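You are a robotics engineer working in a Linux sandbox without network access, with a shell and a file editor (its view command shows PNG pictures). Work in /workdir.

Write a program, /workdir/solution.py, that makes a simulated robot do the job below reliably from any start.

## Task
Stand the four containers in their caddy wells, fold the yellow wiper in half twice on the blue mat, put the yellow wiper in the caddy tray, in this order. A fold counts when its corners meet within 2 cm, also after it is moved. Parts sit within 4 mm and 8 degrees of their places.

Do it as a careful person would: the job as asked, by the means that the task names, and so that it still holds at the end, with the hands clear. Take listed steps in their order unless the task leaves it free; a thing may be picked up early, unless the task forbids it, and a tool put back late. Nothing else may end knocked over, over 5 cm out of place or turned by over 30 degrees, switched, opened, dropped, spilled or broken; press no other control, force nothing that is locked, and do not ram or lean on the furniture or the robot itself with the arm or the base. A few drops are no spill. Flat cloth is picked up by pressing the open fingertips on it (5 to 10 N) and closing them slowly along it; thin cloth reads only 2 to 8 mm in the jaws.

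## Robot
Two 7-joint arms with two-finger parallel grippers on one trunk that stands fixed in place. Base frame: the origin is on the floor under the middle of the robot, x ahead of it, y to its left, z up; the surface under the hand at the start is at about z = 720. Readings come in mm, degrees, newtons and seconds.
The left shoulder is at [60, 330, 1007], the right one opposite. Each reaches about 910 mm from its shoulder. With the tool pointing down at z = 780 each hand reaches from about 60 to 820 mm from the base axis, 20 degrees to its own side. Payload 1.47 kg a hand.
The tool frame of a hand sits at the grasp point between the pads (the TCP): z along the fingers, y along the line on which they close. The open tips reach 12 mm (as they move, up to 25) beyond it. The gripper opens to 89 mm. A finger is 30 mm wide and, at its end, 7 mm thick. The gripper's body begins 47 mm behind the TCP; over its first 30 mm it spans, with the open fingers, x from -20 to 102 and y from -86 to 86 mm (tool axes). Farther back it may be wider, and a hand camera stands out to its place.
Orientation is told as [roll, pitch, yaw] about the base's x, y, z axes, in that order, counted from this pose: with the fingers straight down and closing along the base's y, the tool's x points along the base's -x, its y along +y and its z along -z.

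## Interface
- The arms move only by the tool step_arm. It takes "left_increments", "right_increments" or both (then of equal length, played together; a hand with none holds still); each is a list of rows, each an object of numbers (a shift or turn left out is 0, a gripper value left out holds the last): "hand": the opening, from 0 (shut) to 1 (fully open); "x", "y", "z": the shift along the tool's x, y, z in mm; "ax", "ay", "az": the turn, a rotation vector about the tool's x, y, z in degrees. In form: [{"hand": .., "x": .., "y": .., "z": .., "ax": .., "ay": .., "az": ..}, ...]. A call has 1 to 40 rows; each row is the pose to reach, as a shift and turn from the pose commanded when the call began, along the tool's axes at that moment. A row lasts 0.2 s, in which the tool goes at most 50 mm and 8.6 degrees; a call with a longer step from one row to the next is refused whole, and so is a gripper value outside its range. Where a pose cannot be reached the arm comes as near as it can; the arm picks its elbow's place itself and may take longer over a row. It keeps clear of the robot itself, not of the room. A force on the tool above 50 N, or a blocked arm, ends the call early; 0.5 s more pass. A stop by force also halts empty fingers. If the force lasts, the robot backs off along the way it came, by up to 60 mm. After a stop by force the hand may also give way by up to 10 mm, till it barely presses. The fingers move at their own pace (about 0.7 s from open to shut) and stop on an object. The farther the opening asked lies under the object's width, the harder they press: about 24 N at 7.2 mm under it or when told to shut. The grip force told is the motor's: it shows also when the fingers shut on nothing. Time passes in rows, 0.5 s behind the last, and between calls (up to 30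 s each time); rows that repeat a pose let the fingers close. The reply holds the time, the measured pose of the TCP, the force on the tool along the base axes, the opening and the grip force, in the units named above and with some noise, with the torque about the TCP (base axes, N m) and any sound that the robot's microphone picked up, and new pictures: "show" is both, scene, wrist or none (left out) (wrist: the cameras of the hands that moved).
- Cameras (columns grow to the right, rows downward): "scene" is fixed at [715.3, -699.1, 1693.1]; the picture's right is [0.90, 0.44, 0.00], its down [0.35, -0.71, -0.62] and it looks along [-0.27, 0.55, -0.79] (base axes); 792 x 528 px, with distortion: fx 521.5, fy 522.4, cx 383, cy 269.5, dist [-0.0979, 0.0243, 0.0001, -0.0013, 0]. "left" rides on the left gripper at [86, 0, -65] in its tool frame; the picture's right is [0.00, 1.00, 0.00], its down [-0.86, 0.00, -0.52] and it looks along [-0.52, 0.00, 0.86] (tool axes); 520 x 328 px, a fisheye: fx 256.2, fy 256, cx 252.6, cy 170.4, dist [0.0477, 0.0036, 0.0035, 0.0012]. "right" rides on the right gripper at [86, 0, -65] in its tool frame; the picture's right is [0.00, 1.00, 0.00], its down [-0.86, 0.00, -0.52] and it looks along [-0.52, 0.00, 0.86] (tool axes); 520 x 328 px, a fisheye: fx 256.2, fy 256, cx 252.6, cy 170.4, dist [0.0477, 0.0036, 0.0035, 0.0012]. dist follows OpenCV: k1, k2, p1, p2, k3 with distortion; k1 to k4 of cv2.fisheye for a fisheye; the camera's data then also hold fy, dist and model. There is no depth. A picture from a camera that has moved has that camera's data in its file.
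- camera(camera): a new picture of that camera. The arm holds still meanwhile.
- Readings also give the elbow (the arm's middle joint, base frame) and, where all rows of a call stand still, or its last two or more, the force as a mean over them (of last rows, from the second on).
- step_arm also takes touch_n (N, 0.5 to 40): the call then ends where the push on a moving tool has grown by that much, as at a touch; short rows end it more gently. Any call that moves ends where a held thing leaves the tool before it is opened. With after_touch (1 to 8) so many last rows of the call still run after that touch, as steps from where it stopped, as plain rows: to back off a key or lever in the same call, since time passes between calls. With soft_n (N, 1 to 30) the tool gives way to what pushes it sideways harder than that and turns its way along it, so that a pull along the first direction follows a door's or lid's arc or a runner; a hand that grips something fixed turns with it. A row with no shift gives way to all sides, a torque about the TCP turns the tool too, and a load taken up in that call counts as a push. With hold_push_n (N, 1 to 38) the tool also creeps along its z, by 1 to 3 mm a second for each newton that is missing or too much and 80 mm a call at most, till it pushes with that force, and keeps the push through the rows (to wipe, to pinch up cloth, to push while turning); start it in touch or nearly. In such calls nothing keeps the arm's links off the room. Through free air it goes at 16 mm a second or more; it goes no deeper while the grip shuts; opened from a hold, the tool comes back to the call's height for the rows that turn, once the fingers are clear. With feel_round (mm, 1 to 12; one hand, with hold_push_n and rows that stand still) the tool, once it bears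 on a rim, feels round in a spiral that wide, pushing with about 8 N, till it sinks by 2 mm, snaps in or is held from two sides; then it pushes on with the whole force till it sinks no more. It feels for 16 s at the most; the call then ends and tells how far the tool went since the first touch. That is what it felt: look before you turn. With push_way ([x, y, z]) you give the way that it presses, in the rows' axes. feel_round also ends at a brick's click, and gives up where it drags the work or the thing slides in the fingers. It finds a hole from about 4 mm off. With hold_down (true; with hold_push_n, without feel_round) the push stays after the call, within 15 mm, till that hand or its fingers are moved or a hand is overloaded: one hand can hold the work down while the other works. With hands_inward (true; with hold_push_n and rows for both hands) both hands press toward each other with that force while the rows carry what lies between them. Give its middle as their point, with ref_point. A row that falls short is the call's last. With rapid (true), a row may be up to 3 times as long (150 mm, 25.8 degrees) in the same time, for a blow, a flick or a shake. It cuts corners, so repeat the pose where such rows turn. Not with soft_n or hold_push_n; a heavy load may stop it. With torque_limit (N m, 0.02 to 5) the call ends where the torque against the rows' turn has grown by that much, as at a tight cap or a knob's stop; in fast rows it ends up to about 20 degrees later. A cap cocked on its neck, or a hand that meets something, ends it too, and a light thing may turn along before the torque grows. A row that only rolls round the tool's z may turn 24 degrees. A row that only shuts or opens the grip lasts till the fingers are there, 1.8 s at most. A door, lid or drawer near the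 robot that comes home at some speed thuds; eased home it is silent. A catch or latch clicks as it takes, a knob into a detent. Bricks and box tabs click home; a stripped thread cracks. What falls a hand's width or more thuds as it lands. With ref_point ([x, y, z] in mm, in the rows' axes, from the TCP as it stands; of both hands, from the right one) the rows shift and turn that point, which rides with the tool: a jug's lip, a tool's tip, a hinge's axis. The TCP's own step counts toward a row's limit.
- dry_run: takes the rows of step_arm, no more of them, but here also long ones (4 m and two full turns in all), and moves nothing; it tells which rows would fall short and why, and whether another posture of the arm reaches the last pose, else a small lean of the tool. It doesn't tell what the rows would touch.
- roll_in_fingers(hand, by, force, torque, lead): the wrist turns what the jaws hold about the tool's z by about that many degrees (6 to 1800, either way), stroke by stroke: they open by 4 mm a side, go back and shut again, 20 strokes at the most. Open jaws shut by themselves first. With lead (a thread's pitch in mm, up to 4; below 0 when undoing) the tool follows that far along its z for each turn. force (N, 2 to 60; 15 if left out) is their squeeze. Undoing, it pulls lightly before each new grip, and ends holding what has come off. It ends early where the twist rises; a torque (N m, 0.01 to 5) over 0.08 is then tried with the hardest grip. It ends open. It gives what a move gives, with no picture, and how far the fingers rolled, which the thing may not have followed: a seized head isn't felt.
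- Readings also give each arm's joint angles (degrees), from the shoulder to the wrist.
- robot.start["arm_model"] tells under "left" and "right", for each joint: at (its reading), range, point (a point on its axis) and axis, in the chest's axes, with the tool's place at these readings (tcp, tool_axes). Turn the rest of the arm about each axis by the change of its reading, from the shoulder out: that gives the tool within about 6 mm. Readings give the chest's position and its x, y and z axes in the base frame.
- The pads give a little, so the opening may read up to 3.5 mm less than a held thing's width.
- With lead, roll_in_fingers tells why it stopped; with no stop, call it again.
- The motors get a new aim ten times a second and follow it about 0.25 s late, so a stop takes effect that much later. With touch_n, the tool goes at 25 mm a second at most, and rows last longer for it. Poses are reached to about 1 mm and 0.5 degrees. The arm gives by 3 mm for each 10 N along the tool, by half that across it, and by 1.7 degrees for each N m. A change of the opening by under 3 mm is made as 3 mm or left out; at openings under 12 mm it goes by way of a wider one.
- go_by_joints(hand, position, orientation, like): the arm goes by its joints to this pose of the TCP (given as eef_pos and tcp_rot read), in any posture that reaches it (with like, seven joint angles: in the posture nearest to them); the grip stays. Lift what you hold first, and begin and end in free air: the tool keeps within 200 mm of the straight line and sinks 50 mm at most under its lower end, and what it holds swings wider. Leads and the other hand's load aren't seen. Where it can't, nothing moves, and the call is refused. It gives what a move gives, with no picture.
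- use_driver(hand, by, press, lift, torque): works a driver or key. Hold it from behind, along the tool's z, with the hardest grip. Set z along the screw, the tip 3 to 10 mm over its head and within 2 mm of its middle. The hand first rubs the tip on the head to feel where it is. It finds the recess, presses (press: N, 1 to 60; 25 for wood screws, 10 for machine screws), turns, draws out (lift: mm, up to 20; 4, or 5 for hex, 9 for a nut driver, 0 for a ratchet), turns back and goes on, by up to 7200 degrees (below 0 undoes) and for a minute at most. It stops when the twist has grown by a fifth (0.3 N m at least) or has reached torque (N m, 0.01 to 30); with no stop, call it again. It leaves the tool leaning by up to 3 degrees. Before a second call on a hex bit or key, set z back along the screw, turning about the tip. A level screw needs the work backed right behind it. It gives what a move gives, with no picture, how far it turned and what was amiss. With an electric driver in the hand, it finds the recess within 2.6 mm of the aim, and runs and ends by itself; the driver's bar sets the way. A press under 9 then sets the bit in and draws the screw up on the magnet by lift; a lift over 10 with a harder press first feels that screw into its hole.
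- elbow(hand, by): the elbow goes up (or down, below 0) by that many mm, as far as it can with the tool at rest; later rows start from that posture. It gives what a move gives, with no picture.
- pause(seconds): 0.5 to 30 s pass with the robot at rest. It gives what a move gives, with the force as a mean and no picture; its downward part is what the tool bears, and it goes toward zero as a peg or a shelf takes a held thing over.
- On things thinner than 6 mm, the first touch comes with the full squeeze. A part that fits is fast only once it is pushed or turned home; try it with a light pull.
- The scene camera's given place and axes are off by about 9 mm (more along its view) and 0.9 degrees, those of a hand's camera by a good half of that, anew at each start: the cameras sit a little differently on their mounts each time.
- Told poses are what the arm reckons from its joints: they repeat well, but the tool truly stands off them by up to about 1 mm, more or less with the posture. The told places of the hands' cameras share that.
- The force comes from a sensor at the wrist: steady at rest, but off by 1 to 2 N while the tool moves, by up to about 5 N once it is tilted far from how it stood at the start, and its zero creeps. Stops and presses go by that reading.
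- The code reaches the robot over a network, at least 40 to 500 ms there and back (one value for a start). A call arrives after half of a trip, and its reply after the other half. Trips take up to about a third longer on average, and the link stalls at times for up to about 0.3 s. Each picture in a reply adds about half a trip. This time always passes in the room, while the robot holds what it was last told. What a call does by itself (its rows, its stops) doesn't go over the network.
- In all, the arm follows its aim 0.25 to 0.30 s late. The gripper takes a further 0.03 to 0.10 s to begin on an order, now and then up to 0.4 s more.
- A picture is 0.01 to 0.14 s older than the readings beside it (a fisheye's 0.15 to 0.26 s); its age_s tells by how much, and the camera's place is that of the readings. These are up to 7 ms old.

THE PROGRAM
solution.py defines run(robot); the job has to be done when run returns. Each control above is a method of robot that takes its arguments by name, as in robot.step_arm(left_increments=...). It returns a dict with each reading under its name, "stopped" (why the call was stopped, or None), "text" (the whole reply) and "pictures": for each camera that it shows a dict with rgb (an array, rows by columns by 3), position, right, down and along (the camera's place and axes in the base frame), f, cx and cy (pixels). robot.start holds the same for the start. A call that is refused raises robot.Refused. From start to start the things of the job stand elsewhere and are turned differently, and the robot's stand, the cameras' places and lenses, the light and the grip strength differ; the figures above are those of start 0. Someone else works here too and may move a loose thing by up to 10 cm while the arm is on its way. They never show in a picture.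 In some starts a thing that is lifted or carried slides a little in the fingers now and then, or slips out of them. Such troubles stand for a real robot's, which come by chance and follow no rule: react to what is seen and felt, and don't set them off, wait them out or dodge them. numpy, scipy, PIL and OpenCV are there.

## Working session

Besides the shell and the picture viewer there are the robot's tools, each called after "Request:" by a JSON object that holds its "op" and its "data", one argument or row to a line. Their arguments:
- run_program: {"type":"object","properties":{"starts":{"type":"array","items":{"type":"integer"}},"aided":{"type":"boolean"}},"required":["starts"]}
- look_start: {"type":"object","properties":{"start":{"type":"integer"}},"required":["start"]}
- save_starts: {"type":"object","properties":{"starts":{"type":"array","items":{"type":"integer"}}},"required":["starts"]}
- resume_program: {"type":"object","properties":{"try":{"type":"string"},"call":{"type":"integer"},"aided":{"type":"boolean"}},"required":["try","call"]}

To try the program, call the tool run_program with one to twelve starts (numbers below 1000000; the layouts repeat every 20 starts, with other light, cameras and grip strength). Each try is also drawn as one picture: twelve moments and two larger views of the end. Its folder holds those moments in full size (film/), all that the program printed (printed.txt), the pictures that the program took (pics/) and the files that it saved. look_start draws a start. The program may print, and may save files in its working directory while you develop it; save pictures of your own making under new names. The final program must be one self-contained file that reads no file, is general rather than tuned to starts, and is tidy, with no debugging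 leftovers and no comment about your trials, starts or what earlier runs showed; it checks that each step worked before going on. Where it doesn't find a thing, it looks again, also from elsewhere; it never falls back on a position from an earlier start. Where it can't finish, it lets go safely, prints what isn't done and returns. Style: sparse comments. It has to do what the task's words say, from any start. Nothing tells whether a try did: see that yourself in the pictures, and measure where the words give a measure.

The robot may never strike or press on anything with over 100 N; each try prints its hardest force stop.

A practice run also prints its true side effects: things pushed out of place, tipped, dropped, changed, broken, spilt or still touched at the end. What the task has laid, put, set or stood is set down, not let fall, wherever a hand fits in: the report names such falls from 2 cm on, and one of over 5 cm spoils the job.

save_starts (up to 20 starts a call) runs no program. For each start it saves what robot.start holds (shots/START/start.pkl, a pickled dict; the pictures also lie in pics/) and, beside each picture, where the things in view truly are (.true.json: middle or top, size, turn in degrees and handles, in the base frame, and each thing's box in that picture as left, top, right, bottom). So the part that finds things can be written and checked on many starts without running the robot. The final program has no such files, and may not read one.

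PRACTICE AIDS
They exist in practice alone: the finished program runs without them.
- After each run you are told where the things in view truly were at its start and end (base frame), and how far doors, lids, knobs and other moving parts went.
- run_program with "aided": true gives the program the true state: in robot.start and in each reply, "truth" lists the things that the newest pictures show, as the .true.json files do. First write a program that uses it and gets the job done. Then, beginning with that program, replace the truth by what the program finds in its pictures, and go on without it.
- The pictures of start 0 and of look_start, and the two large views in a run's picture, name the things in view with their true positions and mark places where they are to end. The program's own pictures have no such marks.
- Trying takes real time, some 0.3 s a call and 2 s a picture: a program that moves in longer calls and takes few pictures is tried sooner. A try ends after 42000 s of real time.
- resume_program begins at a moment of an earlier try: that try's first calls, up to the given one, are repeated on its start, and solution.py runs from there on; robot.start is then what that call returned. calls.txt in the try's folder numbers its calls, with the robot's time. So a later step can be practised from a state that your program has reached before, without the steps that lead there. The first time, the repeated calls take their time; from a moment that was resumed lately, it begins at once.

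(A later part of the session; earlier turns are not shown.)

```bash
cd /workdir; cat src/p3_bench.py
```

```text
# ---------------------------------------------------------------- the bench

TRAVEL_Z = 900.0
CONTAINER_TRIES = 12
# The levels at which a container's foot may be carried.
OVER_MAT, OVER_WELLS = MAT_Z + np.array([18, 62, 160]), WELL_TOP + np.array([34, 142])


def hand_boxes(opening, load=None):
    """The hand and its load as boxes in the tool frame (lower and upper corners, y mirrored)."""
    gap = opening / 2
    boxes = [[(-15, gap, -12), (15, gap + 12, 25)], [(-17, gap, -47), (17, gap + 34, -12)],
             [(-20, 0, -150), (20, 86, -47)], [(20, 0, -110), (102, 35, -47)], [(-55, 0, -260), (50, 50, -58)]]
    if load:
        boxes.append([(-0.85 * load.radius, 0, -20), (0.85 * load.radius, load.radius, load.grasp)])
    return np.array(boxes, float)


def container_points(container, foot, axis=UP):
    """Points all over a container."""
    side = unit(np.cross(axis, [0.0, 1.0, 0.0] if axis is UP else UP))
    ring = heading(np.arange(0, 360, 36)).T @ np.array([side, np.cross(axis, side)])
    rings = [(h, container.radius) for h in np.linspace(10, container.body, 5)]
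    rings += [(container.height, 2.0), container.lid[:2]]
    return np.concatenate([foot + h * axis + r * ring for h, r in rings])


class Bench:
    """What is known of the work place, and the looks that tell it."""

    def __init__(self, robot):
        self.robot = robot
        self.arms = Arms(robot)
        self.mounts = {h: np.zeros(6) for h in HANDS}
        self.gains = {h: np.ones(3) for h in HANDS}
        self.middle = self.ends = None
        self.caddy = None
        self.standing = {}
        self.lying = {}
        self.seated = set()
        self.heap = np.zeros((0, 2))

    def look(self, hand):
        reply = self.robot.camera(camera=hand)
        keep(hand, reply, self.mounts[hand])  #D
        return View(reply["pictures"][hand], self.mounts[hand], self.gains[hand])

    def look_from(self, poses, rise=True):
        if rise:
            self.arms.rise(poses, TRAVEL_Z)
        self.arms.move(poses, rest=2, opening=JAW_SPAN, speed=240)
        return {hand: self.look(hand) for hand in poses}

    def well(self, container):
        return self.caddy[:2] + turned(container.well, self.caddy[2])

    def survey(self, shift):
        """Calibrate the hand cameras and find the mat, the caddy and the things on the mat."""
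        self.arms.park(HANDS)
        middle = 470 + shift
        for _ in range(2):
            over = middle
            first = self.look_from({h: view_pose([over + 50, 320 * SIDE[h]], 380, 180) for h in HANDS})
            self.gains = {h: white_balance(View(v.picture, self.mounts[h], 1.0)) for h, v in first.items()}
            first = {h: View(v.picture, self.mounts[h], self.gains[h]) for h, v in first.items()}
            middle = find_mat(first.values())
            if abs(middle - over) < 55:
                break
        caddy, share = find_caddy(first["right"], [middle - 40, -320], (120, 220), 2.8)
        if share < 0.45:
            raise Trouble("the caddy was not found")
        views = {h: [first[h]] for h in HANDS}
        for yaw in (90, 270):
            side = heading(yaw)
            seen = self.look_from({"left": view_pose([middle - 20, 300] - 40 * side, 340, yaw),
                                   "right": view_pose(caddy[:2] + [70, 0] - 25 * side, 260, yaw, 15)})
            for hand in HANDS:
                views[hand].append(seen[hand])
        self.mounts, self.middle, self.caddy = calibrate(views, middle, caddy)
        note("survey", {h: g.round(2).tolist() for h, g in self.gains.items()}, self.mounts, self.middle, self.caddy)  #D
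        self.note_containers(views["left"] + views["right"][:1], CONTAINERS, [self.middle, 250], (215, 450))
        self.note_mat([views["left"][0], views["right"][0]])

    def check_caddy(self, view):
        """Follow the caddy if it has been moved; tells whether it shows."""
        caddy, share = near = fit_caddy(view, self.caddy)
        note("  caddy", caddy - self.caddy, share)  #D
        if share < 0.25:
            caddy, share = find_caddy(view, self.caddy[:2], 130)
        if share >= 0.3 and norm(caddy[:2] - self.caddy[:2]) + 2.5 * abs(caddy[2] - self.caddy[2]) > 2:
            self.caddy = caddy
        return share >= 0.3 or near[1] > 0.11

    def look_at_caddy(self, spot=(0, 10), yaw=270):
        view = self.look_from({"right": view_pose(self.caddy[:2] + turned(spot, self.caddy[2]), 370, yaw, 15)})["right"]
        self.check_caddy(view)
        return view

    def note_containers(self, views, containers, centre, half, least=0.6):
        found = []
        for container in containers:
            spot, fit = find_upright(views, container, centre, half)
            note("  see", container.name, spot, round(fit, 2), off(container, spot))  #D
            if fit > least:
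                self.standing[container] = spot
                self.lying.pop(container, None)
                found.append(container)
        return found

    def note_lying(self, views, container, centre):
        middle, angle, fit = find_lying(views, container, centre, 120)
        note("  lying?", container.name, middle, angle, round(fit, 2), off(container, middle))  #D
        if fit > 0.72:
            self.lying[container] = middle, angle
        return fit > 0.72

    def note_mat(self, views):
        """Where the mat ends, and where the wiper covers it."""
        grid = plane_grid([self.middle, 0], (204, 900), 12.0)
        blue = np.any([v.sample(blueness(v), lift(grid, MAT_Z)) > 0.12 for v in views], 0)
        self.ends = np.percentile(grid[0, blue.mean(0) >= blue.mean(), 1], [0, 100])
        covered = sum(v.sample(colour_maps(v)["yellow"], lift(grid, MAT_Z + 15)) for v in views) > 0.6
        self.heap = grid[ndimage.binary_opening(covered, np.ones((2, 2))) & self.on_mat(grid, 0)]

    def obstacles(self, but=None):
        """Points on everything that stands on the mat."""
        found = [lift(self.heap, MAT_Z + 53), caddy_rims(self.caddy)[0]]
        found += [container_points(c, lift(spot, MAT_Z)) for c, spot in self.standing.items() if c is not but]
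        found += [container_points(c, lift(self.well(c), CADDY_FLOOR)) for c in self.seated if c is not but]
        found += [container_points(c, *resting(c, middle, angle, z=self.ground(middle)))
                  for c, (middle, angle) in self.lying.items() if c is not but]
        return np.concatenate(found)

    def in_tray(self, spot, margin=0.0):
        return np.all(np.abs(turned(spot - self.caddy[:2], -self.caddy[2])) < TRAY_HALF - margin, -1)

    def ground(self, spot):
        in_well = any(norm(spot - self.well(c)) < 12 for c in CONTAINERS)
        return CADDY_FLOOR if in_well or self.in_tray(spot) else MAT_Z

    def clearance(self, poses, opening, obstacles, load=None):
        """The gap that the hand keeps at each pose; a gap along the tool counts threefold."""
        poses = np.array(poses, float)
        axes = Rotation.from_euler("xyz", poses[:, :2:-1], degrees=True).as_matrix() * [-1, 1, -1]
        near = obstacles[norm(obstacles[:, None, :2] - poses[::4, :2]).min(1) < 260]
        local = (near - poses[:, None, :3]) @ axes
        local[..., 1] = np.abs(local[..., 1])
        least = np.full(len(poses), 100.0)
        for low, high in hand_boxes(opening, load):
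            least = np.minimum(least, norm((local - np.clip(local, low, high)) * [1, 1, 3]).min(1, initial=100))
            corners = np.array(list(itertools.product((low[0], high[0]), (-high[1], high[1]), (low[2], high[2]))))
            corners = corners @ axes.transpose(0, 2, 1) + poses[:, None, :3]
            least = np.minimum(least, (self.far_limit(corners[..., 2]) - corners[..., 0]).min(1))
        return least

    def far_limit(self, z):
        """What stands behind the mat leans away from it."""
        return self.middle + MAT_DEPTH / 2 + 8 + 0.33 * (z - MAT_Z)

    def on_mat(self, spot, margin):
        return np.all(np.abs(spot - [self.middle, self.ends.mean()]) + margin < [MAT_DEPTH / 2, np.ptp(self.ends) / 2 - 20], -1)


class Containers:
    """Stands the containers in their wells; what only the left hand reaches is first set down for the right."""

    def __init__(self, bench):
        self.bench, self.arms = bench, bench.arms
        self.gripped, self.slid = None, 0
        self.tries = dict.fromkeys(CONTAINERS, 0)
        self.lost = {c for c in CONTAINERS if c not in bench.standing}

    @staticmethod
    def opening(container):
        return min(2 * container.radius + 24, JAW_SPAN)

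    def best_grasp(self, hand, container, spot, prefer):
        """The pose and clearance of the best grasp at a spot, or None where the hand does not reach."""
        poses = [Pose(*spot, MAT_Z + container.grasp, yaw) for yaw in np.arange(0, 360, 10.0)]
        poses = [p for p in poses if reachable(hand, p, turn=140) and reachable(hand, p._replace(z=TRAVEL_Z))]
        if not poses:
            return None
        gaps = self.bench.clearance(poses, self.opening(container), self.bench.obstacles(container))
        best = np.argmax(np.minimum(gaps, 22) - 0.02 * np.abs(wrap(np.array([p.yaw for p in poses]) - prefer)))
        return poses[best], gaps[best]

    def choose_hand(self, container):
        """The right hand where it has a good grasp, else the hand with the better one."""
        spot = self.bench.standing[container]
        grasps = {h: self.best_grasp(h, container, spot, 270 if h == "right" else 180) for h in HANDS}
        options = [(min(g[1], 10) + (h == "right"), h) for h, g in grasps.items() if g]
        return max(options, default=(-100, "left"))

    def urgency(self, container):
        """Those that can be grasped come first, and of them the ones that stand in the way of the others."""
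        bench, ease = self.bench, 5.5
        if container in bench.standing:
            ease = min(self.choose_hand(container)[0], 6) - bench.standing[container][1] / 2000
        elif container in bench.lying and norm(bench.lying[container][0] - bench.caddy[:2]) < 280:
            ease = 6.5
        return ease - self.tries[container] // 2

    def view_of(self, spot, yaw):
        """A view from beside a spot, by a hand that gets there."""
        spot = np.minimum(spot, [self.bench.middle + 150, np.inf])
        options = [(h, view_pose(spot - 80 * heading(a), 330, a)) for a in (yaw, 180, 240, 120) for h in HANDS]
        hand, pose = max(options, key=lambda o: min(reach_margin(*o), 30, 150 - abs(wrist_turn(*o))) + 5 * (o[1].yaw == yaw)
                         + SIDE[o[0]] * spot[1] / 1000)
        self.arms.park([OTHER[hand]])
        return self.bench.look_from({hand: within_reach(hand, pose)})[hand]

    def search(self, container):
        """Look for a container from more and more places, and from nearer by at whatever resembles it."""
        bench = self.bench
        last = bench.standing.pop(container, bench.lying.pop(container, [(0, 300)])[0])
        yaws = np.roll([180, 250, 110], self.tries[container] // 2)
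        for yaw, y in itertools.product(yaws, sorted((300, 60, -300, 500, -150), key=lambda y: abs(y - last[1]))):
            view = self.view_of(np.array([bench.middle - 40, y]), yaw)
            if self.is_seated(view, container):
                bench.seated.add(container)
                return
            spot, fit = max(find_upright([view], container, [bench.middle + 30, y], (250, 400)),
                            find_lying([view], container, [bench.middle + 30, y], (240, 330))[::2], key=lambda f: f[1])
            if fit > 0.5:
                views = [view, self.view_of(spot, 235 if yaw == 180 else 180)]
                if bench.note_lying(views, container, spot) or bench.note_containers(views, [container], spot, 130):
                    return
        raise Trouble(f"the {container.name} was not found")

    def is_seated(self, view, container):
        well = self.bench.well(container)
        spot, fit = find_upright([view], container._replace(bands=container.bands[1:]), well, 12, CADDY_FLOOR)
        note("  seated?", container.name, spot - well, round(fit, 2))  #D
        return fit > 0.6 and norm(spot - well) < 9

    def aim(self, hand, container):
        """Bring the open hand over the container, looking again on the way; gives the grasp."""
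        bench, arms = self.bench, self.arms
        arms.park([OTHER[hand]])
        arms.rise([hand], TRAVEL_Z)
        for _ in range(4):
            known = bench.standing[container]
            prefer = (270 if hand == "right" else 180) + (0, -60, 40, -110)[self.tries[container] % 4]
            plan = self.best_grasp(hand, container, known, prefer)
            if not plan:
                break
            grasp = plan[0]
            arms.rise([hand], TRAVEL_Z)
            arms.go({hand: grasp._replace(z=TRAVEL_Z)}, opening=JAW_SPAN, rest=2, speed=240)
            view = bench.look(hand)
            for other, spot in list(bench.standing.items()):
                if other is not container and norm(spot - known) < 220:
                    bench.note_containers([view], [other], spot, 110, least=0.85)
            spot, fit = find_upright([view], container, known, 120, bench.ground(known))
            note("  over", container.name, spot, round(fit, 2), off(container, spot))  #D
            if fit < (0.35 if norm(spot - known) < 8 else 0.6):
                break
            bench.standing[container] = spot
            if norm(spot - known) > 12:
                continue
            grasp = grasp._replace(x=spot[0], y=spot[1])
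            gap = bench.clearance([grasp], self.opening(container), bench.obstacles(container))[0]
            if gap < min(4, plan[1] - 3):
                continue
            arms.go({hand: grasp._replace(z=MAT_Z + container.height + 30)}, opening=self.opening(container), rest=2)
            near = bench.look(hand)
            spot, fit = find_upright([near], container, grasp[:2], 16, bench.ground(known))
            note("  near", container.name, spot, round(fit, 2), off(container, spot), "yaw", grasp.yaw, "gap", gap)  #D
            if norm(spot - grasp[:2]) < (8 if fit > 0.6 else 4) and fit > 0.35:
                bench.standing[container] = spot
                return grasp._replace(x=spot[0], y=spot[1])
        raise Trouble(f"the {container.name} is not where it was seen")

    def holds(self, hand, container):
        return abs(self.arms.width(hand) - 2 * container.radius + 2) < 4.5

    def bands(self, hand, container):
        """The colours down the near side of the held container, 1 mm apart."""
        position, axes = self.arms.frame(hand)
        ring = container.radius * heading(np.arange(-30, 31, 10)).T
        depths = np.arange(container.height) + container.grasp - container.height
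        view = self.bench.look(hand)
        return np.log(view.sample(view.rgb, position + np.array([lift(ring, d) for d in depths]) @ axes.T).mean(1) + 15)

    def sag(self, hand, container):
< truncated lines 288-298 >
...ch_n=5):
            raise Trouble(f"the hand met something over the {container.name}")
        self.arms.grip([hand], 2 * container.radius - 9)
        note("  grip", hand, self.arms.width(hand), self.arms.read(hand, "gripper_force"), self.arms.read(hand, "force"))  #D
        if not self.holds(hand, container):
            raise Trouble(f"the {container.name} is not in the fingers")
        self.gripped, self.slid = self.bands(hand, container), 0

    def route(self, hand, container, goal, heights):
        """The lowest and shortest clear way to a pose over the goal, as poses to pass."""
        start, obstacles = self.arms.pose(hand), self.bench.obstacles(container)
        load = container._replace(grasp=container.grasp + self.slid)
        yaws = np.array([start.yaw, wound(hand, goal).yaw])
        ends = np.array([start[:2], goal[:2]])
        vias = plane_grid([self.bench.middle, ends[:, 1].mean()], (180, 300), 30.0).reshape(-1, 2)
        vias = np.vstack([ends.mean(0), vias[np.argsort(norm(vias - ends[0]) + norm(vias - ends[1]))[:120]]])
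        for levels in sorted(itertools.combinations_with_replacement(heights + load.grasp, 2), key=max):
            first, last = (Pose(*p, z, yaw) for p, z, yaw in zip(ends, levels, yaws))
            if not (reachable(hand, first, 4) and reachable(hand, last, 4)):
                continue
            tight = self.bench.clearance([first, last], 2 * container.radius, obstacles, load).min()
            for via, turn in itertools.product(vias, (0.5, 1, 0)):
                corners = first, Pose(*via, last.z, first.yaw + turn * (last.yaw - first.yaw)), last
                poses = np.vstack([np.linspace(a, b, 16) for a, b in zip(corners, corners[1:])])
                if reachable(hand, corners[1], 4) and self.bench.clearance(
                        poses, 2 * container.radius, obstacles, load).min() > np.clip(tight - 2, 3, 14):
                    return corners
        raise Trouble(f"there is no clear way for the {container.name}")

    def carry(self, hand, container, goal, heights):
        way = self.route(hand, container, goal, heights)
        note("  route", np.round(way).tolist())  #D
        for pose, speed in zip(way, (80, 160, 160)):
            self.arms.go({hand: pose}, speed=speed)
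            self.bench.standing[container] = np.array(pose[:2])
            if not self.holds(hand, container) or pose is way[0] and self.sag(hand, container) > self.slid + 12:
                raise Trouble(f"the {container.name} slipped")
        self.slid = self.sag(hand, container)

    def free_spot(self, hand, container):
        """A clear place on the mat, near the hand, where the right hand can take the container."""
        bench, here = self.bench, np.array(self.arms.pose(hand)[:2])
        obstacles = bench.obstacles(container)
        spots = plane_grid([bench.middle - 30, 0], (135, 330), 15.0).reshape(-1, 2)
        room = norm(spots[:, None] - obstacles[:, :2]).min(1) - container.radius
        room[bench.in_tray(spots)] = 0
        cost = norm(spots - here) + 0.5 * spots[:, 1] + 8 * np.maximum(70 - room, 0)
        for k in np.argsort(cost):
            taken = self.best_grasp("right", container, spots[k], 270) if room[k] > 20 else None
            if taken and taken[1] > 15 and reach_margin("right", taken[0]._replace(z=TRAVEL_Z)) > 30:
                put = self.best_grasp(hand, container, spots[k], self.arms.pose(hand).yaw)
                if put and put[1] > 15:
                    return put[0]
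        raise Trouble("there is no free place on the mat")

    def let_go(self, hand, container):
        self.arms.grip([hand], self.opening(container) - 8)
        self.arms.rise([hand], TRAVEL_Z, speed=150)

    def set_down(self, hand, container, heights):
        goal = self.free_spot(hand, container)
        self.carry(hand, container, goal, heights)
        if self.arms.pose(hand).z > goal.z + self.slid + 50:
            self.arms.move({hand: goal._replace(z=goal.z + self.slid + 45)}, speed=100)
        self.arms.feel_down(hand, goal.z - 8, 3)
        note("  set", bool(self.arms.state["stopped"]), self.arms.pose(hand).z - goal.z, self.arms.read(hand, "force"))  #D
        self.let_go(hand, container)

    def seat_pose(self, container):
        bench = self.bench
        poses = [Pose(*bench.well(container), CADDY_FLOOR + container.grasp, bench.caddy[2] + yaw) for yaw in (270, 90)]
        gaps = bench.clearance(poses, self.opening(container) - 8, bench.obstacles(container))
        return poses[int(gaps[0] < min(gaps[1], 8))]

    def insert(self, container):
        """Lower the held container into its well; tells whether it went down to the floor."""
        arms = self.arms
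        for _ in range(3):
            caddy, seat = self.bench.caddy, self.seat_pose(container)
            self.carry("right", container, seat, OVER_WELLS)
            if self.slid > 4:
                return False
            arms.go({"right": seat._replace(z=seat.z + 55)}, speed=100, rest=2)
            if not self.bench.check_caddy(self.bench.look("right")):
                return False
            if self.bench.caddy is caddy:
                break
        arms.feel_down("right", seat.z + 36, 3, 25)
        arms.move({"right": seat._replace(z=arms.pose("right").z)})
        arms.move({"right": seat._replace(z=seat.z - 5)}, speed=14, touch_n=4)
        note("  down", bool(arms.state["stopped"]), np.array(arms.pose("right")) - seat, arms.read("right", "force"))  #D
        for radius in (4, 8, None):
            if not self.holds("right", container):
                raise Trouble(f"the {container.name} slipped")
            short = arms.pose("right").z - seat.z
            if short < 14 or short - self.sag("right", container) < 14:
                return True
            if radius:
                arms.send({"right": [{"z": 0.0}] * 2}, hold_push_n=8, feel_round=radius)
                note("  feel", np.array(arms.pose("right")) - seat, arms.state["text"][-300:])  #D
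        return False

    def raising(self, container, middle, angle):
        """Poses that take a lying container with a slanted hand, turn it upright and set it down."""
        ground = self.bench.ground(middle)
        length = min(0.57 * container.height, 62) + 31 - container.radius
        take = Pose(*(middle + heading(angle) * (length - container.height / 2)), ground + 31, angle, 45)
        high = take._replace(z=ground + length + 30)
        return [take, high, high._replace(pitch=0), high._replace(pitch=-45), take._replace(z=ground + length, pitch=-45)]

    def can_raise(self, hand, container, middle, angle):
        bench, poses = self.bench, self.raising(container, middle, angle)
        return (not bench.in_tray(middle, -60) and bench.on_mat(np.array(poses[0][:2]), 45)
                and all(reachable(hand, p, 30, 125) for p in poses + [poses[0]._replace(z=TRAVEL_Z)])
                and bench.clearance(poses, JAW_SPAN, bench.obstacles(container)).min() > 15)

    def lying_grasp(self, container):
        """The hand that best takes a lying container from above, its grasp and the gap that it keeps."""
        bench = self.bench
        middle, angle = bench.lying[container]
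        options = [(h, within_reach(h, Pose(*middle, bench.ground(middle) + 28, angle + turn), 178))
                   for h in HANDS for turn in (0, 180)]
        options = [(h, p._replace(z=p.z + 0.4 * norm(p[4:]))) for h, p in options if reachable(h, p, 0) and norm(p[4:]) < 17]
        if not options:
            raise Trouble(f"the {container.name} lies out of reach")
        gaps = bench.clearance([p for _, p in options], self.opening(container), bench.obstacles(container))
        ease = [0.02 * reach_margin(h, p) - abs(p.roll) - 0.3 * abs(p.pitch) for h, p in options]
        best = np.argmax(np.minimum(gaps, 15) + ease)
        return *options[best], gaps[best]

    def look_at_lying(self, container):
        """Look at a lying container from over it till two looks agree."""
        bench, views = self.bench, []
        for _ in range(3):
            (middle, angle), (hand, grasp, _) = bench.lying[container], self.lying_grasp(container)
            over = within_reach(hand, grasp._replace(x=min(grasp.x, bench.middle + 170), z=TRAVEL_Z))
            self.arms.park([OTHER[hand]])
            views.append(bench.look_from({hand: over})[hand])
            if not bench.note_lying(views[-2:], container, middle):
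                break
            seen, heads = bench.lying[container]
            if norm(seen - middle) < 18 and abs(wrap(heads - angle)) < 15:
                return
        raise Trouble(f"the {container.name} does not lie where it was seen")

    def clear_round(self, container):
        """Take those containers out of their wells again that keep the hand from a lying one."""
        bench = self.bench
        distances = {c: norm(bench.well(c) - bench.lying[container][0]) for c in bench.seated}
        for other in sorted(distances, key=distances.get):
            note("  clear?", other.name, distances[other], self.lying_grasp(container))  #D
            if distances[other] < 125 and self.lying_grasp(container)[2] < 2:
                bench.seated.remove(other)
                bench.standing[other] = bench.well(other)
                self.pick("right", other)
                self.set_down("right", other, OVER_WELLS)

    def take_lying(self, hand, container, grasp):
        self.arms.go({hand: within_reach(hand, grasp._replace(z=TRAVEL_Z))}, opening=self.opening(container))
        self.arms.go({hand: grasp._replace(z=grasp.z + 70)}, speed=120)
        self.arms.feel_down(hand, grasp.z, 5, 25)
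        self.arms.grip([hand], 2 * container.radius - 9)
        if not self.holds(hand, container):
            raise Trouble(f"the {container.name} is not in the fingers")

    def lay_for_raising(self, container):
        """Move a lying container to where a slanted hand has room for it."""
        bench = self.bench
        (middle, angle), (hand, grasp, _) = bench.lying[container], self.lying_grasp(container)
        spots = plane_grid([bench.middle, 0], (150, 510), 30.0).reshape(-1, 2)
        spots = spots[norm(spots[:, None] - bench.obstacles(container)[:, :2]).min(1) > 95]
        for spot, heads in itertools.product(spots[np.argsort(norm(spots - middle))], (90, 270, 135, 225, 180)):
            goal = Pose(*spot, grasp.z + MAT_Z - bench.ground(middle), grasp.yaw + heads - angle, *grasp[4:])
            if (reachable(hand, goal) and reachable(hand, goal._replace(z=TRAVEL_Z), 25)
                    and self.can_raise(hand, container, spot, heads)):
                break
        else:
            raise Trouble(f"there is no room to stand the {container.name} up")
        self.take_lying(hand, container, grasp)
        for pose in (self.arms.pose(hand)._replace(z=TRAVEL_Z), goal._replace(z=TRAVEL_Z), goal._replace(z=goal.z + 25)):
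            self.arms.go({hand: within_reach(hand, pose, 170)}, speed=130)
        self.arms.feel_down(hand, goal.z - 3, 3)
        self.let_go(hand, container)
        bench.lying[container] = spot, heads

    def stand_up(self, container):
        bench, arms = self.bench, self.arms
        self.clear_round(container)
        for _ in range(3):
            self.look_at_lying(container)
            hands = [h for h in (self.lying_grasp(container)[0], *HANDS) if self.can_raise(h, container, *bench.lying[container])]
            if hands:
                break
            self.lay_for_raising(container)
        else:
            raise Trouble(f"the {container.name} cannot be stood up")
        hand = hands[0]
        take, *turn, put = self.raising(container, *bench.lying[container])
        arms.park([OTHER[hand]])
        self.take_lying(hand, container, take)
        for pose in turn:
            arms.go({hand: pose}, speed=80)
        arms.feel_down(hand, put.z - 10, 3)
        arms.grip([hand], self.opening(container))
        arms.move({hand: Pose(*(put[:2] - 60 * heading(put.yaw)), put.z + 60, *put[3:])}, speed=80)
        arms.park([hand])
        del bench.lying[container]
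        bench.standing[container] = put[:2] + (31 - container.radius) * heading(put.yaw)

    def stand(self, container):
        bench = self.bench
        if self.choose_hand(container)[1] == "left":
            self.pick("left", container)
            self.set_down("left", container, OVER_MAT)
        self.pick("right", container)
        if self.insert(container):
            self.let_go("right", container)
            bench.standing.pop(container)
            bench.seated.add(container)
        else:
            note("TROUBLE not inserted", container.name)  #D
            self.set_down("right", container, OVER_WELLS)
            bench.look_at_caddy()

    def confirm(self):
        """Look at the wells, from a second side too where a container does not show."""
        bench = self.bench
        doubtful = set(bench.seated)
        for spot, yaw in (((0, 10), 270), ((20, -40), 90), ((190, 0), 180)):
            view = bench.look_at_caddy(spot, yaw)
            doubtful = {c for c in doubtful if not self.is_seated(view, c)}
            if not doubtful:
                break
        bench.seated -= doubtful

    def empty_hands(self):
        """Set down what a hand still holds, where it is, and come clear."""
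        arms = self.arms
        for hand in HANDS:
            if arms.width(hand) > 15 and arms.read(hand, "gripper_force") > 5:
                arms.feel_down(hand, MAT_Z + 28, 3, 25)
            arms.grip([hand], min(arms.width(hand) + 18, JAW_SPAN))
        arms.rise(HANDS, TRAVEL_Z, speed=100)

    def run(self):
        bench, tries = self.bench, self.tries
        while True:
            left = [c for c in CONTAINERS if c not in bench.seated and tries[c] < CONTAINER_TRIES]
            if not left:
                self.confirm()
                self.lost = {c for c in CONTAINERS if c not in bench.seated and tries[c] < CONTAINER_TRIES}
                if not self.lost:
                    return
                continue
            container = left[0]
            try:
                for container in [c for c in left if c in self.lost]:
                    self.search(container)
                    self.lost.remove(container)
                container = max(left, key=self.urgency)
                note("STAND", container.name, self.arms.state["t"])  #D
                if container in bench.lying:
                    self.stand_up(container)
                if container in bench.standing:
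                    self.stand(container)
                tries[container] += 1
            except Trouble as trouble:
                note("TROUBLE", str(trouble)[:90], np.array(self.arms.pose("left")), np.array(self.arms.pose("right")), self.arms.state["t"])  #D
                tries[container] += 1
                self.lost.update(left if tries[container] % 3 == 0 else [container])
                self.empty_hands()
```

```bash
cd /workdir; sed -n 286,300p src/p3_bench.py; cut -c1-230 runs/146_start52/log.txt | head -150
```

```text
    def sag(self, hand, container):
        """How far the container has slid down in the fingers since they took it."""
        now, count = self.bands(hand, container), container.height - 50
        changes = [now[shift:shift + count] - self.gripped[:count] for shift in range(46)]
        sag = np.argmin([np.abs(change - change.mean(0)).mean() for change in changes])
        note("  sag", sag)  #D
        return sag

    def pick(self, hand, container):
        grasp = self.aim(hand, container)
        self.arms.go({hand: grasp._replace(z=self.arms.pose(hand).z)})
        if self.arms.move({hand: grasp}, speed=25, touch_n=5):
            raise Trouble(f"the hand met something over the {container.name}")
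        self.arms.grip([hand], 2 * container.radius - 9)
survey {'left': [1.06, 1.0, 0.99], 'right': [1.08, 1.0, 0.97]} {'left': array([-2. , -3.7,  4.5,  0.3, -0.4, -0. ]), 'right': array([-0.2, -5.9, -3.4, -0. , -0.2, -0.3])} 578.36 [ 518.8 -387.9   -0.1]
  see lens fluid vial [525.1 380.7] 0.82 ('v8', [-0.9, 0.7])
  see swab canister [663.8 244.9] 0.96 ('v8', [-1.2, 0.9])
  see duster can [513.5 212.3] 0.93 ('v8', [-0.5, 1.3])
  see rinse bottle [626.2  78.9] 0.93 ('v8', [-0.8, 1.9])
STAND rinse bottle 24.30
  see swab canister [664.6 244.5] 1.00 ('v9', [-0.4, 0.5])
  see duster can [512.9 213. ] 0.79 ('v9', [-1.1, 2.0])
  over rinse bottle [627.3  78. ] 0.98 ('v9', [0.3, 1.0])
  near rinse bottle [625.8  77.7] 1.00 ('v10', [-1.2, 0.7]) yaw 180.00 gap 70.89
  grip left 49.10 22.2 [-0.1 -0.3  0.3]
  route [[626.0, 77.0, 834.0, 180.0, 0.0, 0.0], [638.0, -59.0, 834.0, 180.0, 0.0, 0.0], [578.0, -135.0, 834.0, 180.0, 0.0, 0.0]]
  sag 1
  sag 0
  set True 0.50 [ 0.  -0.2 -1.4]
  over rinse bottle [ 578.4 -133.2] 0.99 ('v14', [-1.6, 1.8])
  near rinse bottle [ 577.9 -133.3] 0.96 ('v15', [-2.1, 1.7]) yaw 270.00 gap 67.78
  grip right 49.10 21.9 [ 0.5 -0.1  0. ]
  route [[579.0, -133.0, 884.0, 270.0, 0.0, 0.0], [619.0, -220.0, 884.0, 270.0, 0.0, 0.0], [658.0, -306.0, 884.0, 270.0, 0.0, 0.0]]
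  sag 0
  sag 0
  caddy [-1.1  0.9 -0.2] 0.27
  down True [ 0.7  0.3  3.2 -0.3  0.1  0. ] [ 0.2 -0.1 -1.9]
STAND duster can 84.70
  see lens fluid vial [525.8 380.8] 0.95 ('v20', [-0.2, 0.8])
  see swab canister [553.2 359.7] 0.01 ('v20', [-111.8, 115.7])
  over duster can [515.  212.2] 0.88 ('v20', [1.0, 1.2])
  near duster can [515.4 212.1] 0.89 ('v21', [1.4, 1.1]) yaw 180.00 gap 100.00
  grip left 40.30 18.5 [ 0.1 -0.4  0.2]
  route [[515.0, 212.0, 830.0, 180.0, 0.0, 0.0], [509.0, 196.0, 830.0, 180.0, 0.0, 0.0], [503.0, 180.0, 830.0, 180.0, 0.0, 0.0]]
  sag 0
  sag 0
  set True 0.00 [ 0.1 -0.5 -0.1]
  see lens fluid vial [641.3 265.5] 0.06 ('v25', [115.3, -114.5])
  see swab canister [659.3 244.4] 0.97 ('v25', [-5.7, 0.4])
  over duster can [499.6 180.9] 0.78 ('v25', [-3.4, 1.9])
  near duster can [500.4 180.9] 0.82 ('v26', [-2.6, 1.9]) yaw 270.00 gap 87.93
  grip right 40.30 22.7 [ 0.5  0.2 -0.2]
  route [[500.0, 181.0, 880.0, 270.0, 0.0, 0.0], [578.0, -332.0, 880.0, 270.0, 0.0, 0.0], [658.0, -424.0, 880.0, 270.0, 0.0, 0.0]]
  sag 24
TROUBLE the duster can slipped [ 379.8  548.9 1019.3  179.8   -0.2    0. ] [499.8 181.  879.8 270.    0.1   0. ] 126.00
  seated? duster can [-16. -16.] 0.00
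  likeness 1.24 2.02 0
  likeness 1.06 2.06 11
  lying? duster can [468.6 144.2] 49.00 0.00 ('v30', [-32.4, -34.8])
  see duster can [500.2 181. ] 0.99 ('v30', [-0.8, 2.0])
STAND duster can 146.30
  see lens fluid vial [523.7 378.6] 0.94 ('v31', [-2.3, -1.4])
  see swab canister [545.3 130.4] 0.00 ('v31', [-119.7, -113.6])
  over duster can [500.2 180. ] 0.85 ('v31', [-0.8, 1.0])
  near duster can [500.6 180.6] 0.91 ('v32', [-0.4, 1.6]) yaw 210.00 gap 85.56
  grip right 40.90 19.3 [ 0.3 -0.2 -0.1]
  route [[499.0, 180.0, 880.0, 210.0, 0.0, 0.0], [608.0, -362.0, 880.0, 210.0, 0.0, 0.0], [658.0, -424.0, 880.0, 270.0, 0.0, 0.0]]
  sag 0
  sag 0
  caddy [-0.3 -0.3  0. ] 0.49
  down True [ 0.2 -0.4  0.  -0.3 -0.3  0. ] [ 0.2  0.2 -0.4]
STAND swab canister 185.30
  see lens fluid vial [409.7 414.6] 0.19 ('v37', [-116.3, 34.6])
  over swab canister [664.9 244.9] 0.95 ('v37', [-0.1, 0.9])
  near swab canister [664.9 244.9] 0.99 ('v38', [-0.1, 0.9]) yaw 180.00 gap 68.35
  grip left 32.40 23.1 [ 0.2 -0.2  0.1]
  route [[664.0, 245.0, 824.0, 180.0, 0.0, 0.0], [599.0, 198.0, 824.0, 180.0, 0.0, 0.0], [533.0, 150.0, 824.0, 180.0, 0.0, 0.0]]
  sag 0
  SHORT stopped in row 3 (left hand): the held thing left the tool; the commanded pose is now the measured one [[598, 197, 824, 180, 0, 0], [380, -480, 1020, 180, 0, 0]] t 207.30
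TROUBLE a move ended early (stopped in row 3 (left hand): the held thing left the tool; the comman [598.4 197.2 824.2 180.1  -0.4  -0.3] [ 379.8 -480.  1020.1  180.2    0.    -0.1] 207.30
  seated? swab canister [-16. -16.] 0.00
  likeness 2.47 1.26 0
  likeness 2.39 1.06 0
  lying? swab canister [690.8 258.1] 342.00 1.00 ('v42', [-3.2, 1.1])
STAND lens fluid vial 218.00
  over lens fluid vial [525.9 380.7] 0.80 ('v43', [-0.1, 0.7])
  near lens fluid vial [524.8 380.2] 0.92 ('v44', [-1.2, 0.2]) yaw 180.00 gap 100.00
  grip left 22.90 18.9 [0.1 0.3 0.2]
  route [[524.0, 380.0, 819.0, 180.0, 0.0, 0.0], [506.0, 288.0, 819.0, 180.0, 0.0, 0.0], [488.0, 195.0, 819.0, 180.0, 0.0, 0.0]]
  sag 0
  sag 0
  set True 0.30 [0.1 0.1 0.6]
  over lens fluid vial [488.  194.7] 0.87 ('v48', [-2.0, 0.7])
  near lens fluid vial [488.  195.6] 0.92 ('v49', [-2.0, 1.6]) yaw 270.00 gap 100.00
  grip right 23.20 18.8 [0.  0.3 0. ]
  route [[488.0, 196.0, 869.0, 270.0, 0.0, 0.0], [608.0, -356.0, 869.0, 180.0, 0.0, 0.0], [658.0, -368.0, 869.0, 90.0, 0.0, 0.0]]
  sag 0
  SHORT stopped in row 18 (right hand): the held thing left the tool; the commanded pose is now the measured one [[379, 549, 1020, 180, 0, 0], [610, -356, 869, 180, 0, 0]] t 262.80
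TROUBLE a move ended early (stopped in row 18 (right hand): the held thing left the tool; the comm [ 379.2  548.7 1019.7  180.     0.     0. ] [ 610.1 -356.4  869.2  179.9    0.1   -0.1] 262.80
  seated? lens fluid vial [-16. -16.] 0.00
  likeness 1.51 0.72 11
  seated? lens fluid vial [-3.7 14.6] 0.16
  likeness 1.18 0.65 0
  seated? lens fluid vial [-16. -16.] 0.00
  likeness 1.24 0.82 -11
  seated? lens fluid vial [-20. -20.] 0.24
  likeness 2.32 1.03 0
  likeness 2.21 0.79 0
  lying? lens fluid vial [ 559.7 -344.7] 209.00 0.98 ('v56', [-0.3, 1.3])
STAND lens fluid vial 296.80
  clear? rinse bottle 105.91 ('right', Pose(x=np.float64(559.7019454015322), y=np.float64(-344.6632986774165), z=np.float64(752.0), yaw=np.float64(389.0), pitch=np.float64(0.0), roll=np.float64(0.0)), np.float64(22.873077726570983
  clear? duster can 126.54 ('right', Pose(x=np.float64(559.7019454015322), y=np.float64(-344.6632986774165), z=np.float64(752.0), yaw=np.float64(389.0), pitch=np.float64(0.0), roll=np.float64(0.0)), np.float64(22.873077726570983))
  likeness 1.94 1.25 0
  lying? lens fluid vial [ 563.  -342.4] 208.00 0.96 ('v57', [3.0, 3.6])
TROUBLE there is no room to stand the lens fluid vial up [ 380.2  549.  1021.2  180.1   -0.2   -0.2] [ 560.2 -344.9  900.3   29.2    0.4    0.1] 308.30
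  seated? lens fluid vial [-6.6 -2.7] 0.23
  likeness 2.07 1.59 0
  likeness 2.13 1.12 0
  lying? lens fluid vial [ 559.4 -343.1] 209.00 0.99 ('v59', [-0.6, 2.9])
STAND lens fluid vial 321.70
  clear? rinse bottle 105.70 ('right', Pose(x=np.float64(559.3510302745643), y=np.float64(-343.14496766047307), z=np.float64(752.0), yaw=np.float64(389.0), pitch=np.float64(0.0), roll=np.float64(0.0)), np.float64(23.38809009127462
  clear? duster can 127.77 ('right', Pose(x=np.float64(559.3510302745643), y=np.float64(-343.14496766047307), z=np.float64(752.0), yaw=np.float64(389.0), pitch=np.float64(0.0), roll=np.float64(0.0)), np.float64(23.388090091274623)
  likeness 1.96 1.28 0
  lying? lens fluid vial [ 561.3 -344.2] 208.00 0.98 ('v60', [1.3, 1.8])
TROUBLE there is no room to stand the lens fluid vial up [ 380.2  549.  1021.2  180.1   -0.2   -0.2] [ 559.4 -343.2  899.8   29.3   -0.1    0.1] 332.10
  seated? lens fluid vial [-7.3 -2.3] 0.23
  likeness 2.05 1.57 0
  likeness 2.13 1.13 0
  lying? lens fluid vial [ 558.7 -343.7] 209.00 0.99 ('v62', [-1.3, 2.3])
  seated? swab canister [-16. -16.] 0.00
  likeness 2.48 1.18 0
  likeness 2.40 1.05 0
  lying? swab canister [690.8 258.1] 342.00 1.00 ('v64', [-3.2, 1.1])
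STAND lens fluid vial 361.50
  clear? rinse bottle 106.49 ('right', Pose(x=np.float64(558.7019454015322), y=np.float64(-343.6632986774165), z=np.float64(752.0), yaw=np.float64(389.0), pitch=np.float64(0.0), roll=np.float64(0.0)), np.float64(23.965330695020373
  clear? duster can 127.95 ('right', Pose(x=np.float64(558.7019454015322), y=np.float64(-343.6632986774165), z=np.float64(752.0), yaw=np.float64(389.0), pitch=np.float64(0.0), roll=np.float64(0.0)), np.float64(23.965330695020373))
  likeness 1.94 1.25 0
  lying? lens fluid vial [ 561.7 -343.7] 208.00 0.97 ('v65', [1.7, 2.3])
TROUBLE there is no room to stand the lens fluid vial up [ 379.5  548.5 1019.3  180.5    0.1    0. ] [ 558.3 -343.8  899.9   29.3   -0.1   -0.3] 374.90
  seated? lens fluid vial [  5.8 -19.8] 0.24
  likeness 2.22 1.03 0
  likeness 2.17 0.72 0
  lying? lens fluid vial [ 559.  -344.5] 209.00 0.99 ('v67', [-1.0, 1.5])
STAND swab canister 392.60
  clear? rinse bottle 565.43 ('left', Pose(x=np.float64(690.7986392153788), y=np.float64(258.0994773201469), z=np.float64(748.0), yaw=np.float64(522.0), pitch=np.float64(0.0), roll=np.float64(0.0)), np.float64(17.48844293529237))
  clear? duster can 682.88 ('left', Pose(x=np.float64(690.7986392153788), y=np.float64(258.0994773201469), z=np.float64(748.0), yaw=np.float64(522.0), pitch=np.float64(0.0), roll=np.float64(0.0)), np.float64(17.48844293529237))
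  likeness 2.34 0.85 0
  lying? swab canister [692.1 257.7] 342.00 1.00 ('v68', [-1.9, 0.7])
  SHORT stopped in row 1 (left hand): the held thing left the tool; the commanded pose is now the measured one [[699, 270, 772, 270, 0, 0], [380, -480, 1021, 180, 0, 0]] t 420.90
  likeness 2.40 1.01 0
  lying? swab canister [698.7 264.8] 90.00 1.00 ('v69', [-0.3, -1.2])
  SHORT stopped in row 5 (left hand): the held thing left the tool; the commanded pose is now the measured one [[698, 287, 824, 90, 45, 0], [380, -480, 1021, 180, 0, 0]] t 442.50
TROUBLE a move ended early (stopped in row 5 (left hand): the held thing left the tool; the comman [698.4 287.  824.1  90.   45.   -0.1] [ 380.3 -480.1 1020.8  179.7   -0.2    0.2] 442.50
  seated? swab canister [-16. -16.] 0.00
  likeness 2.34 0.19 0
  likeness 2.35 0.83 0
  lying? swab canister [698.8 264.5] 90.00 1.00 ('v71', [-0.2, -0.5])
STAND lens fluid vial 453.50
  clear? rinse bottle 106.46 ('right', Pose(x=np.float64(559.0340378458287), y=np.float64(-344.47156501530606), z=np.float64(752.0), yaw=np.float64(389.0), pitch=np.float64(0.0), roll=np.float64(0.0)), np.float64(23.55426596534378
  clear? duster can 127.18 ('right', Pose(x=np.float64(559.0340378458287), y=np.float64(-344.47156501530606), z=np.float64(752.0), yaw=np.float64(389.0), pitch=np.float64(0.0), roll=np.float64(0.0)), np.float64(23.554265965343788)
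  likeness 1.98 1.27 0
  lying? lens fluid vial [ 560.4 -344.2] 208.00 0.99 ('v72', [0.4, 1.8])
TROUBLE there is no room to stand the lens fluid vial up [ 379.8  549.  1019.8  180.3   -0.2    0.2] [ 558.1 -344.   901.    28.9    0.2    0.1] 468.10
  seated? lens fluid vial [  4.8 -19.1] 0.24
```

```bash
cd /workdir; cat src/p1_base.py
```

```text
"""Stand four containers in their wells, fold the wiper twice and put it in the tray.

Lengths are in mm, angles in degrees, all in the base frame.
"""
import itertools
from collections import namedtuple
from contextlib import suppress

import cv2
import numpy as np
from scipy import ndimage
from scipy.optimize import least_squares
from scipy.spatial.transform import Rotation

HANDS = ("left", "right")
SIDE = {"left": 1, "right": -1}
OTHER = {"left": "right", "right": "left"}
SHOULDER = {"left": np.array([60.0, 330.0, 1007.0]), "right": np.array([60.0, -330.0, 1007.0])}
ARM_SPAN, WRIST_BACK, WRIST_SIDE = 649.0, 247.0, 76.0
CAMERA_MOUNT = np.array([86.0, 0.0, -65.0])
JAW_SPAN, FINGERTIP = 89.0, 24.0
MAT_Z, MAT_DEPTH = 720.0, 410.0
VIEW_PITCH = 19.0

# A tool pose: yaw 0 has the camera on the robot's side, pitch tips the fingers toward the camera, roll sideways.
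Pose = namedtuple("Pose", "x y z yaw pitch roll", defaults=(0.0, 0.0))


class Trouble(Exception):
    """A step did not work and may be tried again."""


def heading(angle):
    return np.array([np.cos(np.radians(angle)), np.sin(np.radians(angle))])


def bearing(v):
    return np.degrees(np.arctan2(v[1], v[0]))


def wrap(angle, period=360.0):
    return (angle + period / 2) % period - period / 2


def norm(v):
    return np.linalg.norm(v, axis=-1)


def unit(v):
    return v / max(norm(v), 1e-9)


def lift(xy, z):
    xy = np.asarray(xy, float)
    return np.concatenate([xy, np.broadcast_to(z, xy.shape[:-1])[..., None]], -1)


def tool_axes(yaw, pitch=0.0, roll=0.0):
    return Rotation.from_euler("xyz", [roll, pitch, yaw], degrees=True).as_matrix() @ np.diag([-1.0, 1.0, -1.0])


def turn_of(step):
    """At most how far the tool turns in a step from one pose to another."""
    return np.hypot(np.abs(step[..., 3]) + np.abs(step[..., 5]), step[..., 4])


def azimuth(hand, xy):
    return bearing(np.asarray(xy[:2]) - SHOULDER[hand][:2])


def wrist_turn(hand, pose):
    """Turn of the last joint from its middle, which has the camera pointing away from the shoulder."""
    return wrap(pose.yaw - azimuth(hand, pose) - 180)


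def wound(hand, pose):
    """The pose, its yaw counted the way round that keeps the wrist off its stops."""
    return pose._replace(yaw=azimuth(hand, pose) + 180 + wrist_turn(hand, pose))


def arm_span(hand, pose):
    """The distance from the shoulder to the wrist."""
    along = tool_axes(*pose[3:])[:, 2]
    q = np.array(pose[:3]) - WRIST_BACK * along - SHOULDER[hand]
    return np.hypot(q @ along, norm(q - (q @ along) * along) - WRIST_SIDE)


def reach_margin(hand, pose):
    return min(ARM_SPAN - arm_span(hand, pose), arm_span(hand, pose) - 170)


def reachable(hand, pose, margin=12.0, turn=155.0):
    return reach_margin(hand, pose) > margin and abs(wrist_turn(hand, pose)) < turn


def fingertips(pose):
    return pose[:3] + FINGERTIP * tool_axes(*pose[3:])[:, 2]


def tilted(pose, tilt):
    """The pose, tilted about the fingertips so that they point this way (degrees along x and y)."""
    axes = Rotation.from_rotvec([tilt[1], -tilt[0], 0], degrees=True).as_matrix() @ tool_axes(*pose[3:])
    roll, pitch, yaw = Rotation.from_matrix(axes * [-1, 1, -1]).as_euler("xyz", degrees=True)
    return Pose(*(fingertips(pose) - FINGERTIP * axes[:, 2]), pose.yaw + wrap(yaw - pose.yaw), pitch, roll)


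def over_mat(xy, height, yaw):
    """The upright pose that has the fingertips this high over the mat."""
    return Pose(xy[0], xy[1], MAT_Z + FINGERTIP + height, yaw)


def within_reach(hand, pose, least_span=205.0):
    """The pose, tilted as far as the arm needs to reach it."""
    for tilt in np.arange(0, 36, 1.0) * np.sign(arm_span(hand, pose) - ARM_SPAN / 2):
        found = tilted(pose, tilt * heading(azimuth(hand, pose)))
        if least_span < arm_span(hand, found) < ARM_SPAN - 15:
            break
    return found


def view_pose(xy, height, yaw, pitch=VIEW_PITCH):
    """The pose that puts the hand's camera this high over a point of the mat."""
    return Pose(*(lift(xy, MAT_Z + height) - tool_axes(yaw, pitch) @ CAMERA_MOUNT), yaw, pitch)


class View:
    """A fisheye picture with its camera; `mount` corrects the camera's told place and axes, `gain` its colour cast."""

    def __init__(self, picture, mount, gain):
        self.picture = picture
        self.rgb = (np.asarray(picture["rgb"]) * gain).astype(np.float32)
        self.remount(mount)

    def remount(self, mount):
        told = np.array([self.picture[k] for k in ("right", "down", "along")], float).T
        self.origin = np.array(self.picture["position"], float) + told @ mount[:3]
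        self.axes = told @ Rotation.from_rotvec(mount[3:], degrees=True).as_matrix()

    def _radius(self, t):
        k, s = self.picture["dist"], t * t
        return t * (1 + s * (k[0] + s * (k[1] + s * (k[2] + s * k[3]))))

    def project(self, points):
        c, q = self.picture, (np.asarray(points, float) - self.origin) @ self.axes
        r = np.maximum(np.hypot(q[..., 0], q[..., 1]), 1e-9)
        scale = self._radius(np.arctan2(r, q[..., 2])) / r
        return q[..., :2] * scale[..., None] * [c["f"], c["fy"]] + [c["cx"], c["cy"]]

    def rays(self, pixels):
        c = self.picture
        q = (np.asarray(pixels, float) - [c["cx"], c["cy"]]) / [c["f"], c["fy"]]
        r = np.maximum(norm(q), 1e-9)
        grid = np.linspace(0, 1.5, 600)
        t = np.interp(r, self._radius(grid), grid)
        return lift(q * (np.sin(t) / r)[..., None], np.cos(t)) @ self.axes.T

    def on_plane(self, pixels, z):
        d = self.rays(pixels)
        return self.origin[:2] + d[..., :2] * ((z - self.origin[2]) / np.minimum(d[..., 2], -1e-3))[..., None]

    def sees(self, points, border):
        uv = self.project(points)
        return np.all((uv > border) & (uv < np.array(self.rgb.shape[1::-1]) - border), -1)

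    def sample(self, image, points):
        """The image's values at these points of the room, zero outside the picture."""
        uv = self.project(points)
        count = uv.size // 2
        padded = np.zeros((-(-count // 512) * 512, 2), np.float32)
        padded[:count] = uv.reshape(-1, 2)
        out = cv2.remap(image, padded.reshape(-1, 512, 2), None, cv2.INTER_LINEAR)
        return out.reshape((-1,) + image.shape[2:])[:count].reshape(uv.shape[:-1] + image.shape[2:])


class Arms:
    """Straight moves in the base frame, for one hand or both."""

    def __init__(self, robot):
        self.robot = robot
        self.state = robot.start

    def read(self, hand, name):
        return np.array(self.state[f"{hand}_{name}"], float)

    def frame(self, hand):
        roll, pitch, yaw = self.read(hand, "tcp_rot")
        return self.read(hand, "eef_pos"), tool_axes(yaw, pitch, roll)

    def pose(self, hand):
        """The measured pose, its yaw counted the way that the wrist is wound."""
        position, (roll, pitch, yaw) = self.read(hand, "eef_pos"), self.read(hand, "tcp_rot")
        wound = azimuth(hand, position) + 180 + SIDE[hand] * self.read(hand, "joint angles")[6]
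        return Pose(*position, wound + wrap(yaw - wound), pitch, roll)

    def width(self, hand):
        return float(self.read(hand, "grip_width"))

    def rows(self, hand, poses, opening=None):
        position, axes = self.frame(hand)
        rows = []
        for pose in poses:
            shift = axes.T @ (np.array(pose[:3]) - position)
            turn = Rotation.from_matrix(axes.T @ tool_axes(*pose[3:])).as_rotvec(degrees=True)
            rows.append(dict(zip(("x", "y", "z", "ax", "ay", "az"), map(float, [*shift, *turn]))))
            if opening is not None:
                rows[-1]["hand"] = float(np.clip(opening / JAW_SPAN, 0, 1))
        return rows

    def send(self, rows, **options):
        try:
            self.state = self.robot.step_arm(**{f"{h}_increments": r for h, r in rows.items()}, **options)
        except self.robot.Refused as refusal:
            raise Trouble(f"a move was refused ({refusal})") from refusal
        short(self)  #D
        return self.state["stopped"]

    def play(self, tracks, opening=None, **options):
        """Pass through these poses, one a row, with rows put in where a step is too long."""
        paths = np.array([[self.pose(h), *track] for h, track in tracks.items()])
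        paths[..., 3] = np.unwrap(paths[..., 3], period=360)
        steps = np.diff(paths, axis=1)
        parts = 1 + np.maximum(norm(steps[..., :3]) / 49.5, turn_of(steps) / 8.4).max(0).astype(int)
        paths = paths[:, :1] + np.cumsum(np.repeat(steps / parts[:, None], parts, 1), 1)
        for first in range(0, paths.shape[1], 40):
            stopped = self.send({h: self.rows(h, p[first:first + 40], opening) for h, p in zip(tracks, paths)}, **options)
            if stopped:
                return stopped
        return None

    def move(self, goals, speed=200.0, opening=None, rest=0, **options):
        """Go straight to the goals."""
        legs, steps = {}, 1
        for hand, goal in goals.items():
            legs[hand] = start, end = np.array([self.pose(hand), wound(hand, goal)])
            steps = max(steps, norm(end[:3] - start[:3]) / (0.2 * speed), turn_of(end - start) / 8)
        shares = np.r_[np.linspace(0, 1, int(np.ceil(steps)) + 1)[1:], np.ones(rest)]
        return self.play({h: [Pose(*(a + (b - a) * s)) for s in shares] for h, (a, b) in legs.items()},
                         opening, **options)

    def go(self, goals, **options):
        stopped = self.move(goals, **options)
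        short = [h for h, goal in goals.items() if norm(self.read(h, "eef_pos") - goal[:3]) > 8]
        if stopped or short:
            raise Trouble(f"a move ended early ({stopped or 'out of reach'})")

    def rise(self, hands, z, **options):
        low = {h: self.pose(h)._replace(z=z) for h in hands if self.pose(h).z < z - 2}
        low = {h: pose if reach_margin(h, pose) > 8 else within_reach(h, pose) for h, pose in low.items()}
        if low:
            self.move(low, **options)

    def grip(self, hands, opening):
        return self.send({h: [{"hand": float(np.clip(opening / JAW_SPAN, 0, 1))}] for h in hands})

    def feel_down(self, hand, z, force=4.0, speed=12.0):
        """Lower the hand to z or to a touch; tells whether it touched."""
        return bool(self.move({hand: self.pose(hand)._replace(z=z)}, speed=speed, touch_n=force))

    def raise_elbows(self, hands=HANDS):
        """Straight moves let the elbows sink sideways, where they meet the trunk or the other arm."""
        for hand in hands:
            aside = (self.read(hand, "elbow") - SHOULDER[hand])[:2] @ heading(azimuth(hand, self.pose(hand)) + 90)
            if abs(aside) > 60:
                before = np.r_[self.pose(hand), self.state["t"]]  #D
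                with suppress(self.robot.Refused):
                    self.state = self.robot.elbow(hand=hand, by=250)
                note("  elbow", hand, round(aside), round((self.read(hand, "elbow") - SHOULDER[hand])[:2] @ heading(azimuth(hand, self.pose(hand)) + 90)), np.r_[self.pose(hand), self.state["t"]] - before)  #D

    def park(self, hands):
        """Bring the hands to their own sides, with the elbows up."""
        homes = {h: Pose(380.0, 550.0 if h == "left" else -480.0, 1020.0, 180.0) for h in hands}
        away = [h for h in hands if norm(self.read(h, "eef_pos") - homes[h][:3]) > 10]
        self.rise(away, 930.0)
        if away:
            self.move({h: homes[h] for h in away}, speed=240)
        for hand in away:
            if abs(self.read(hand, "joint angles")[2]) > 35 or norm(self.read(hand, "eef_pos") - homes[hand][:3]) > 10:
                like = [-SIDE[hand] * azimuth(hand, homes[hand]), -20, 0, 125, 0, 75, 0]
                with suppress(self.robot.Refused):
                    self.state = self.robot.go_by_joints(hand=hand, position=list(homes[hand][:3]),
                                                         orientation=[0, 0, 180], like=[float(a) for a in like])
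```

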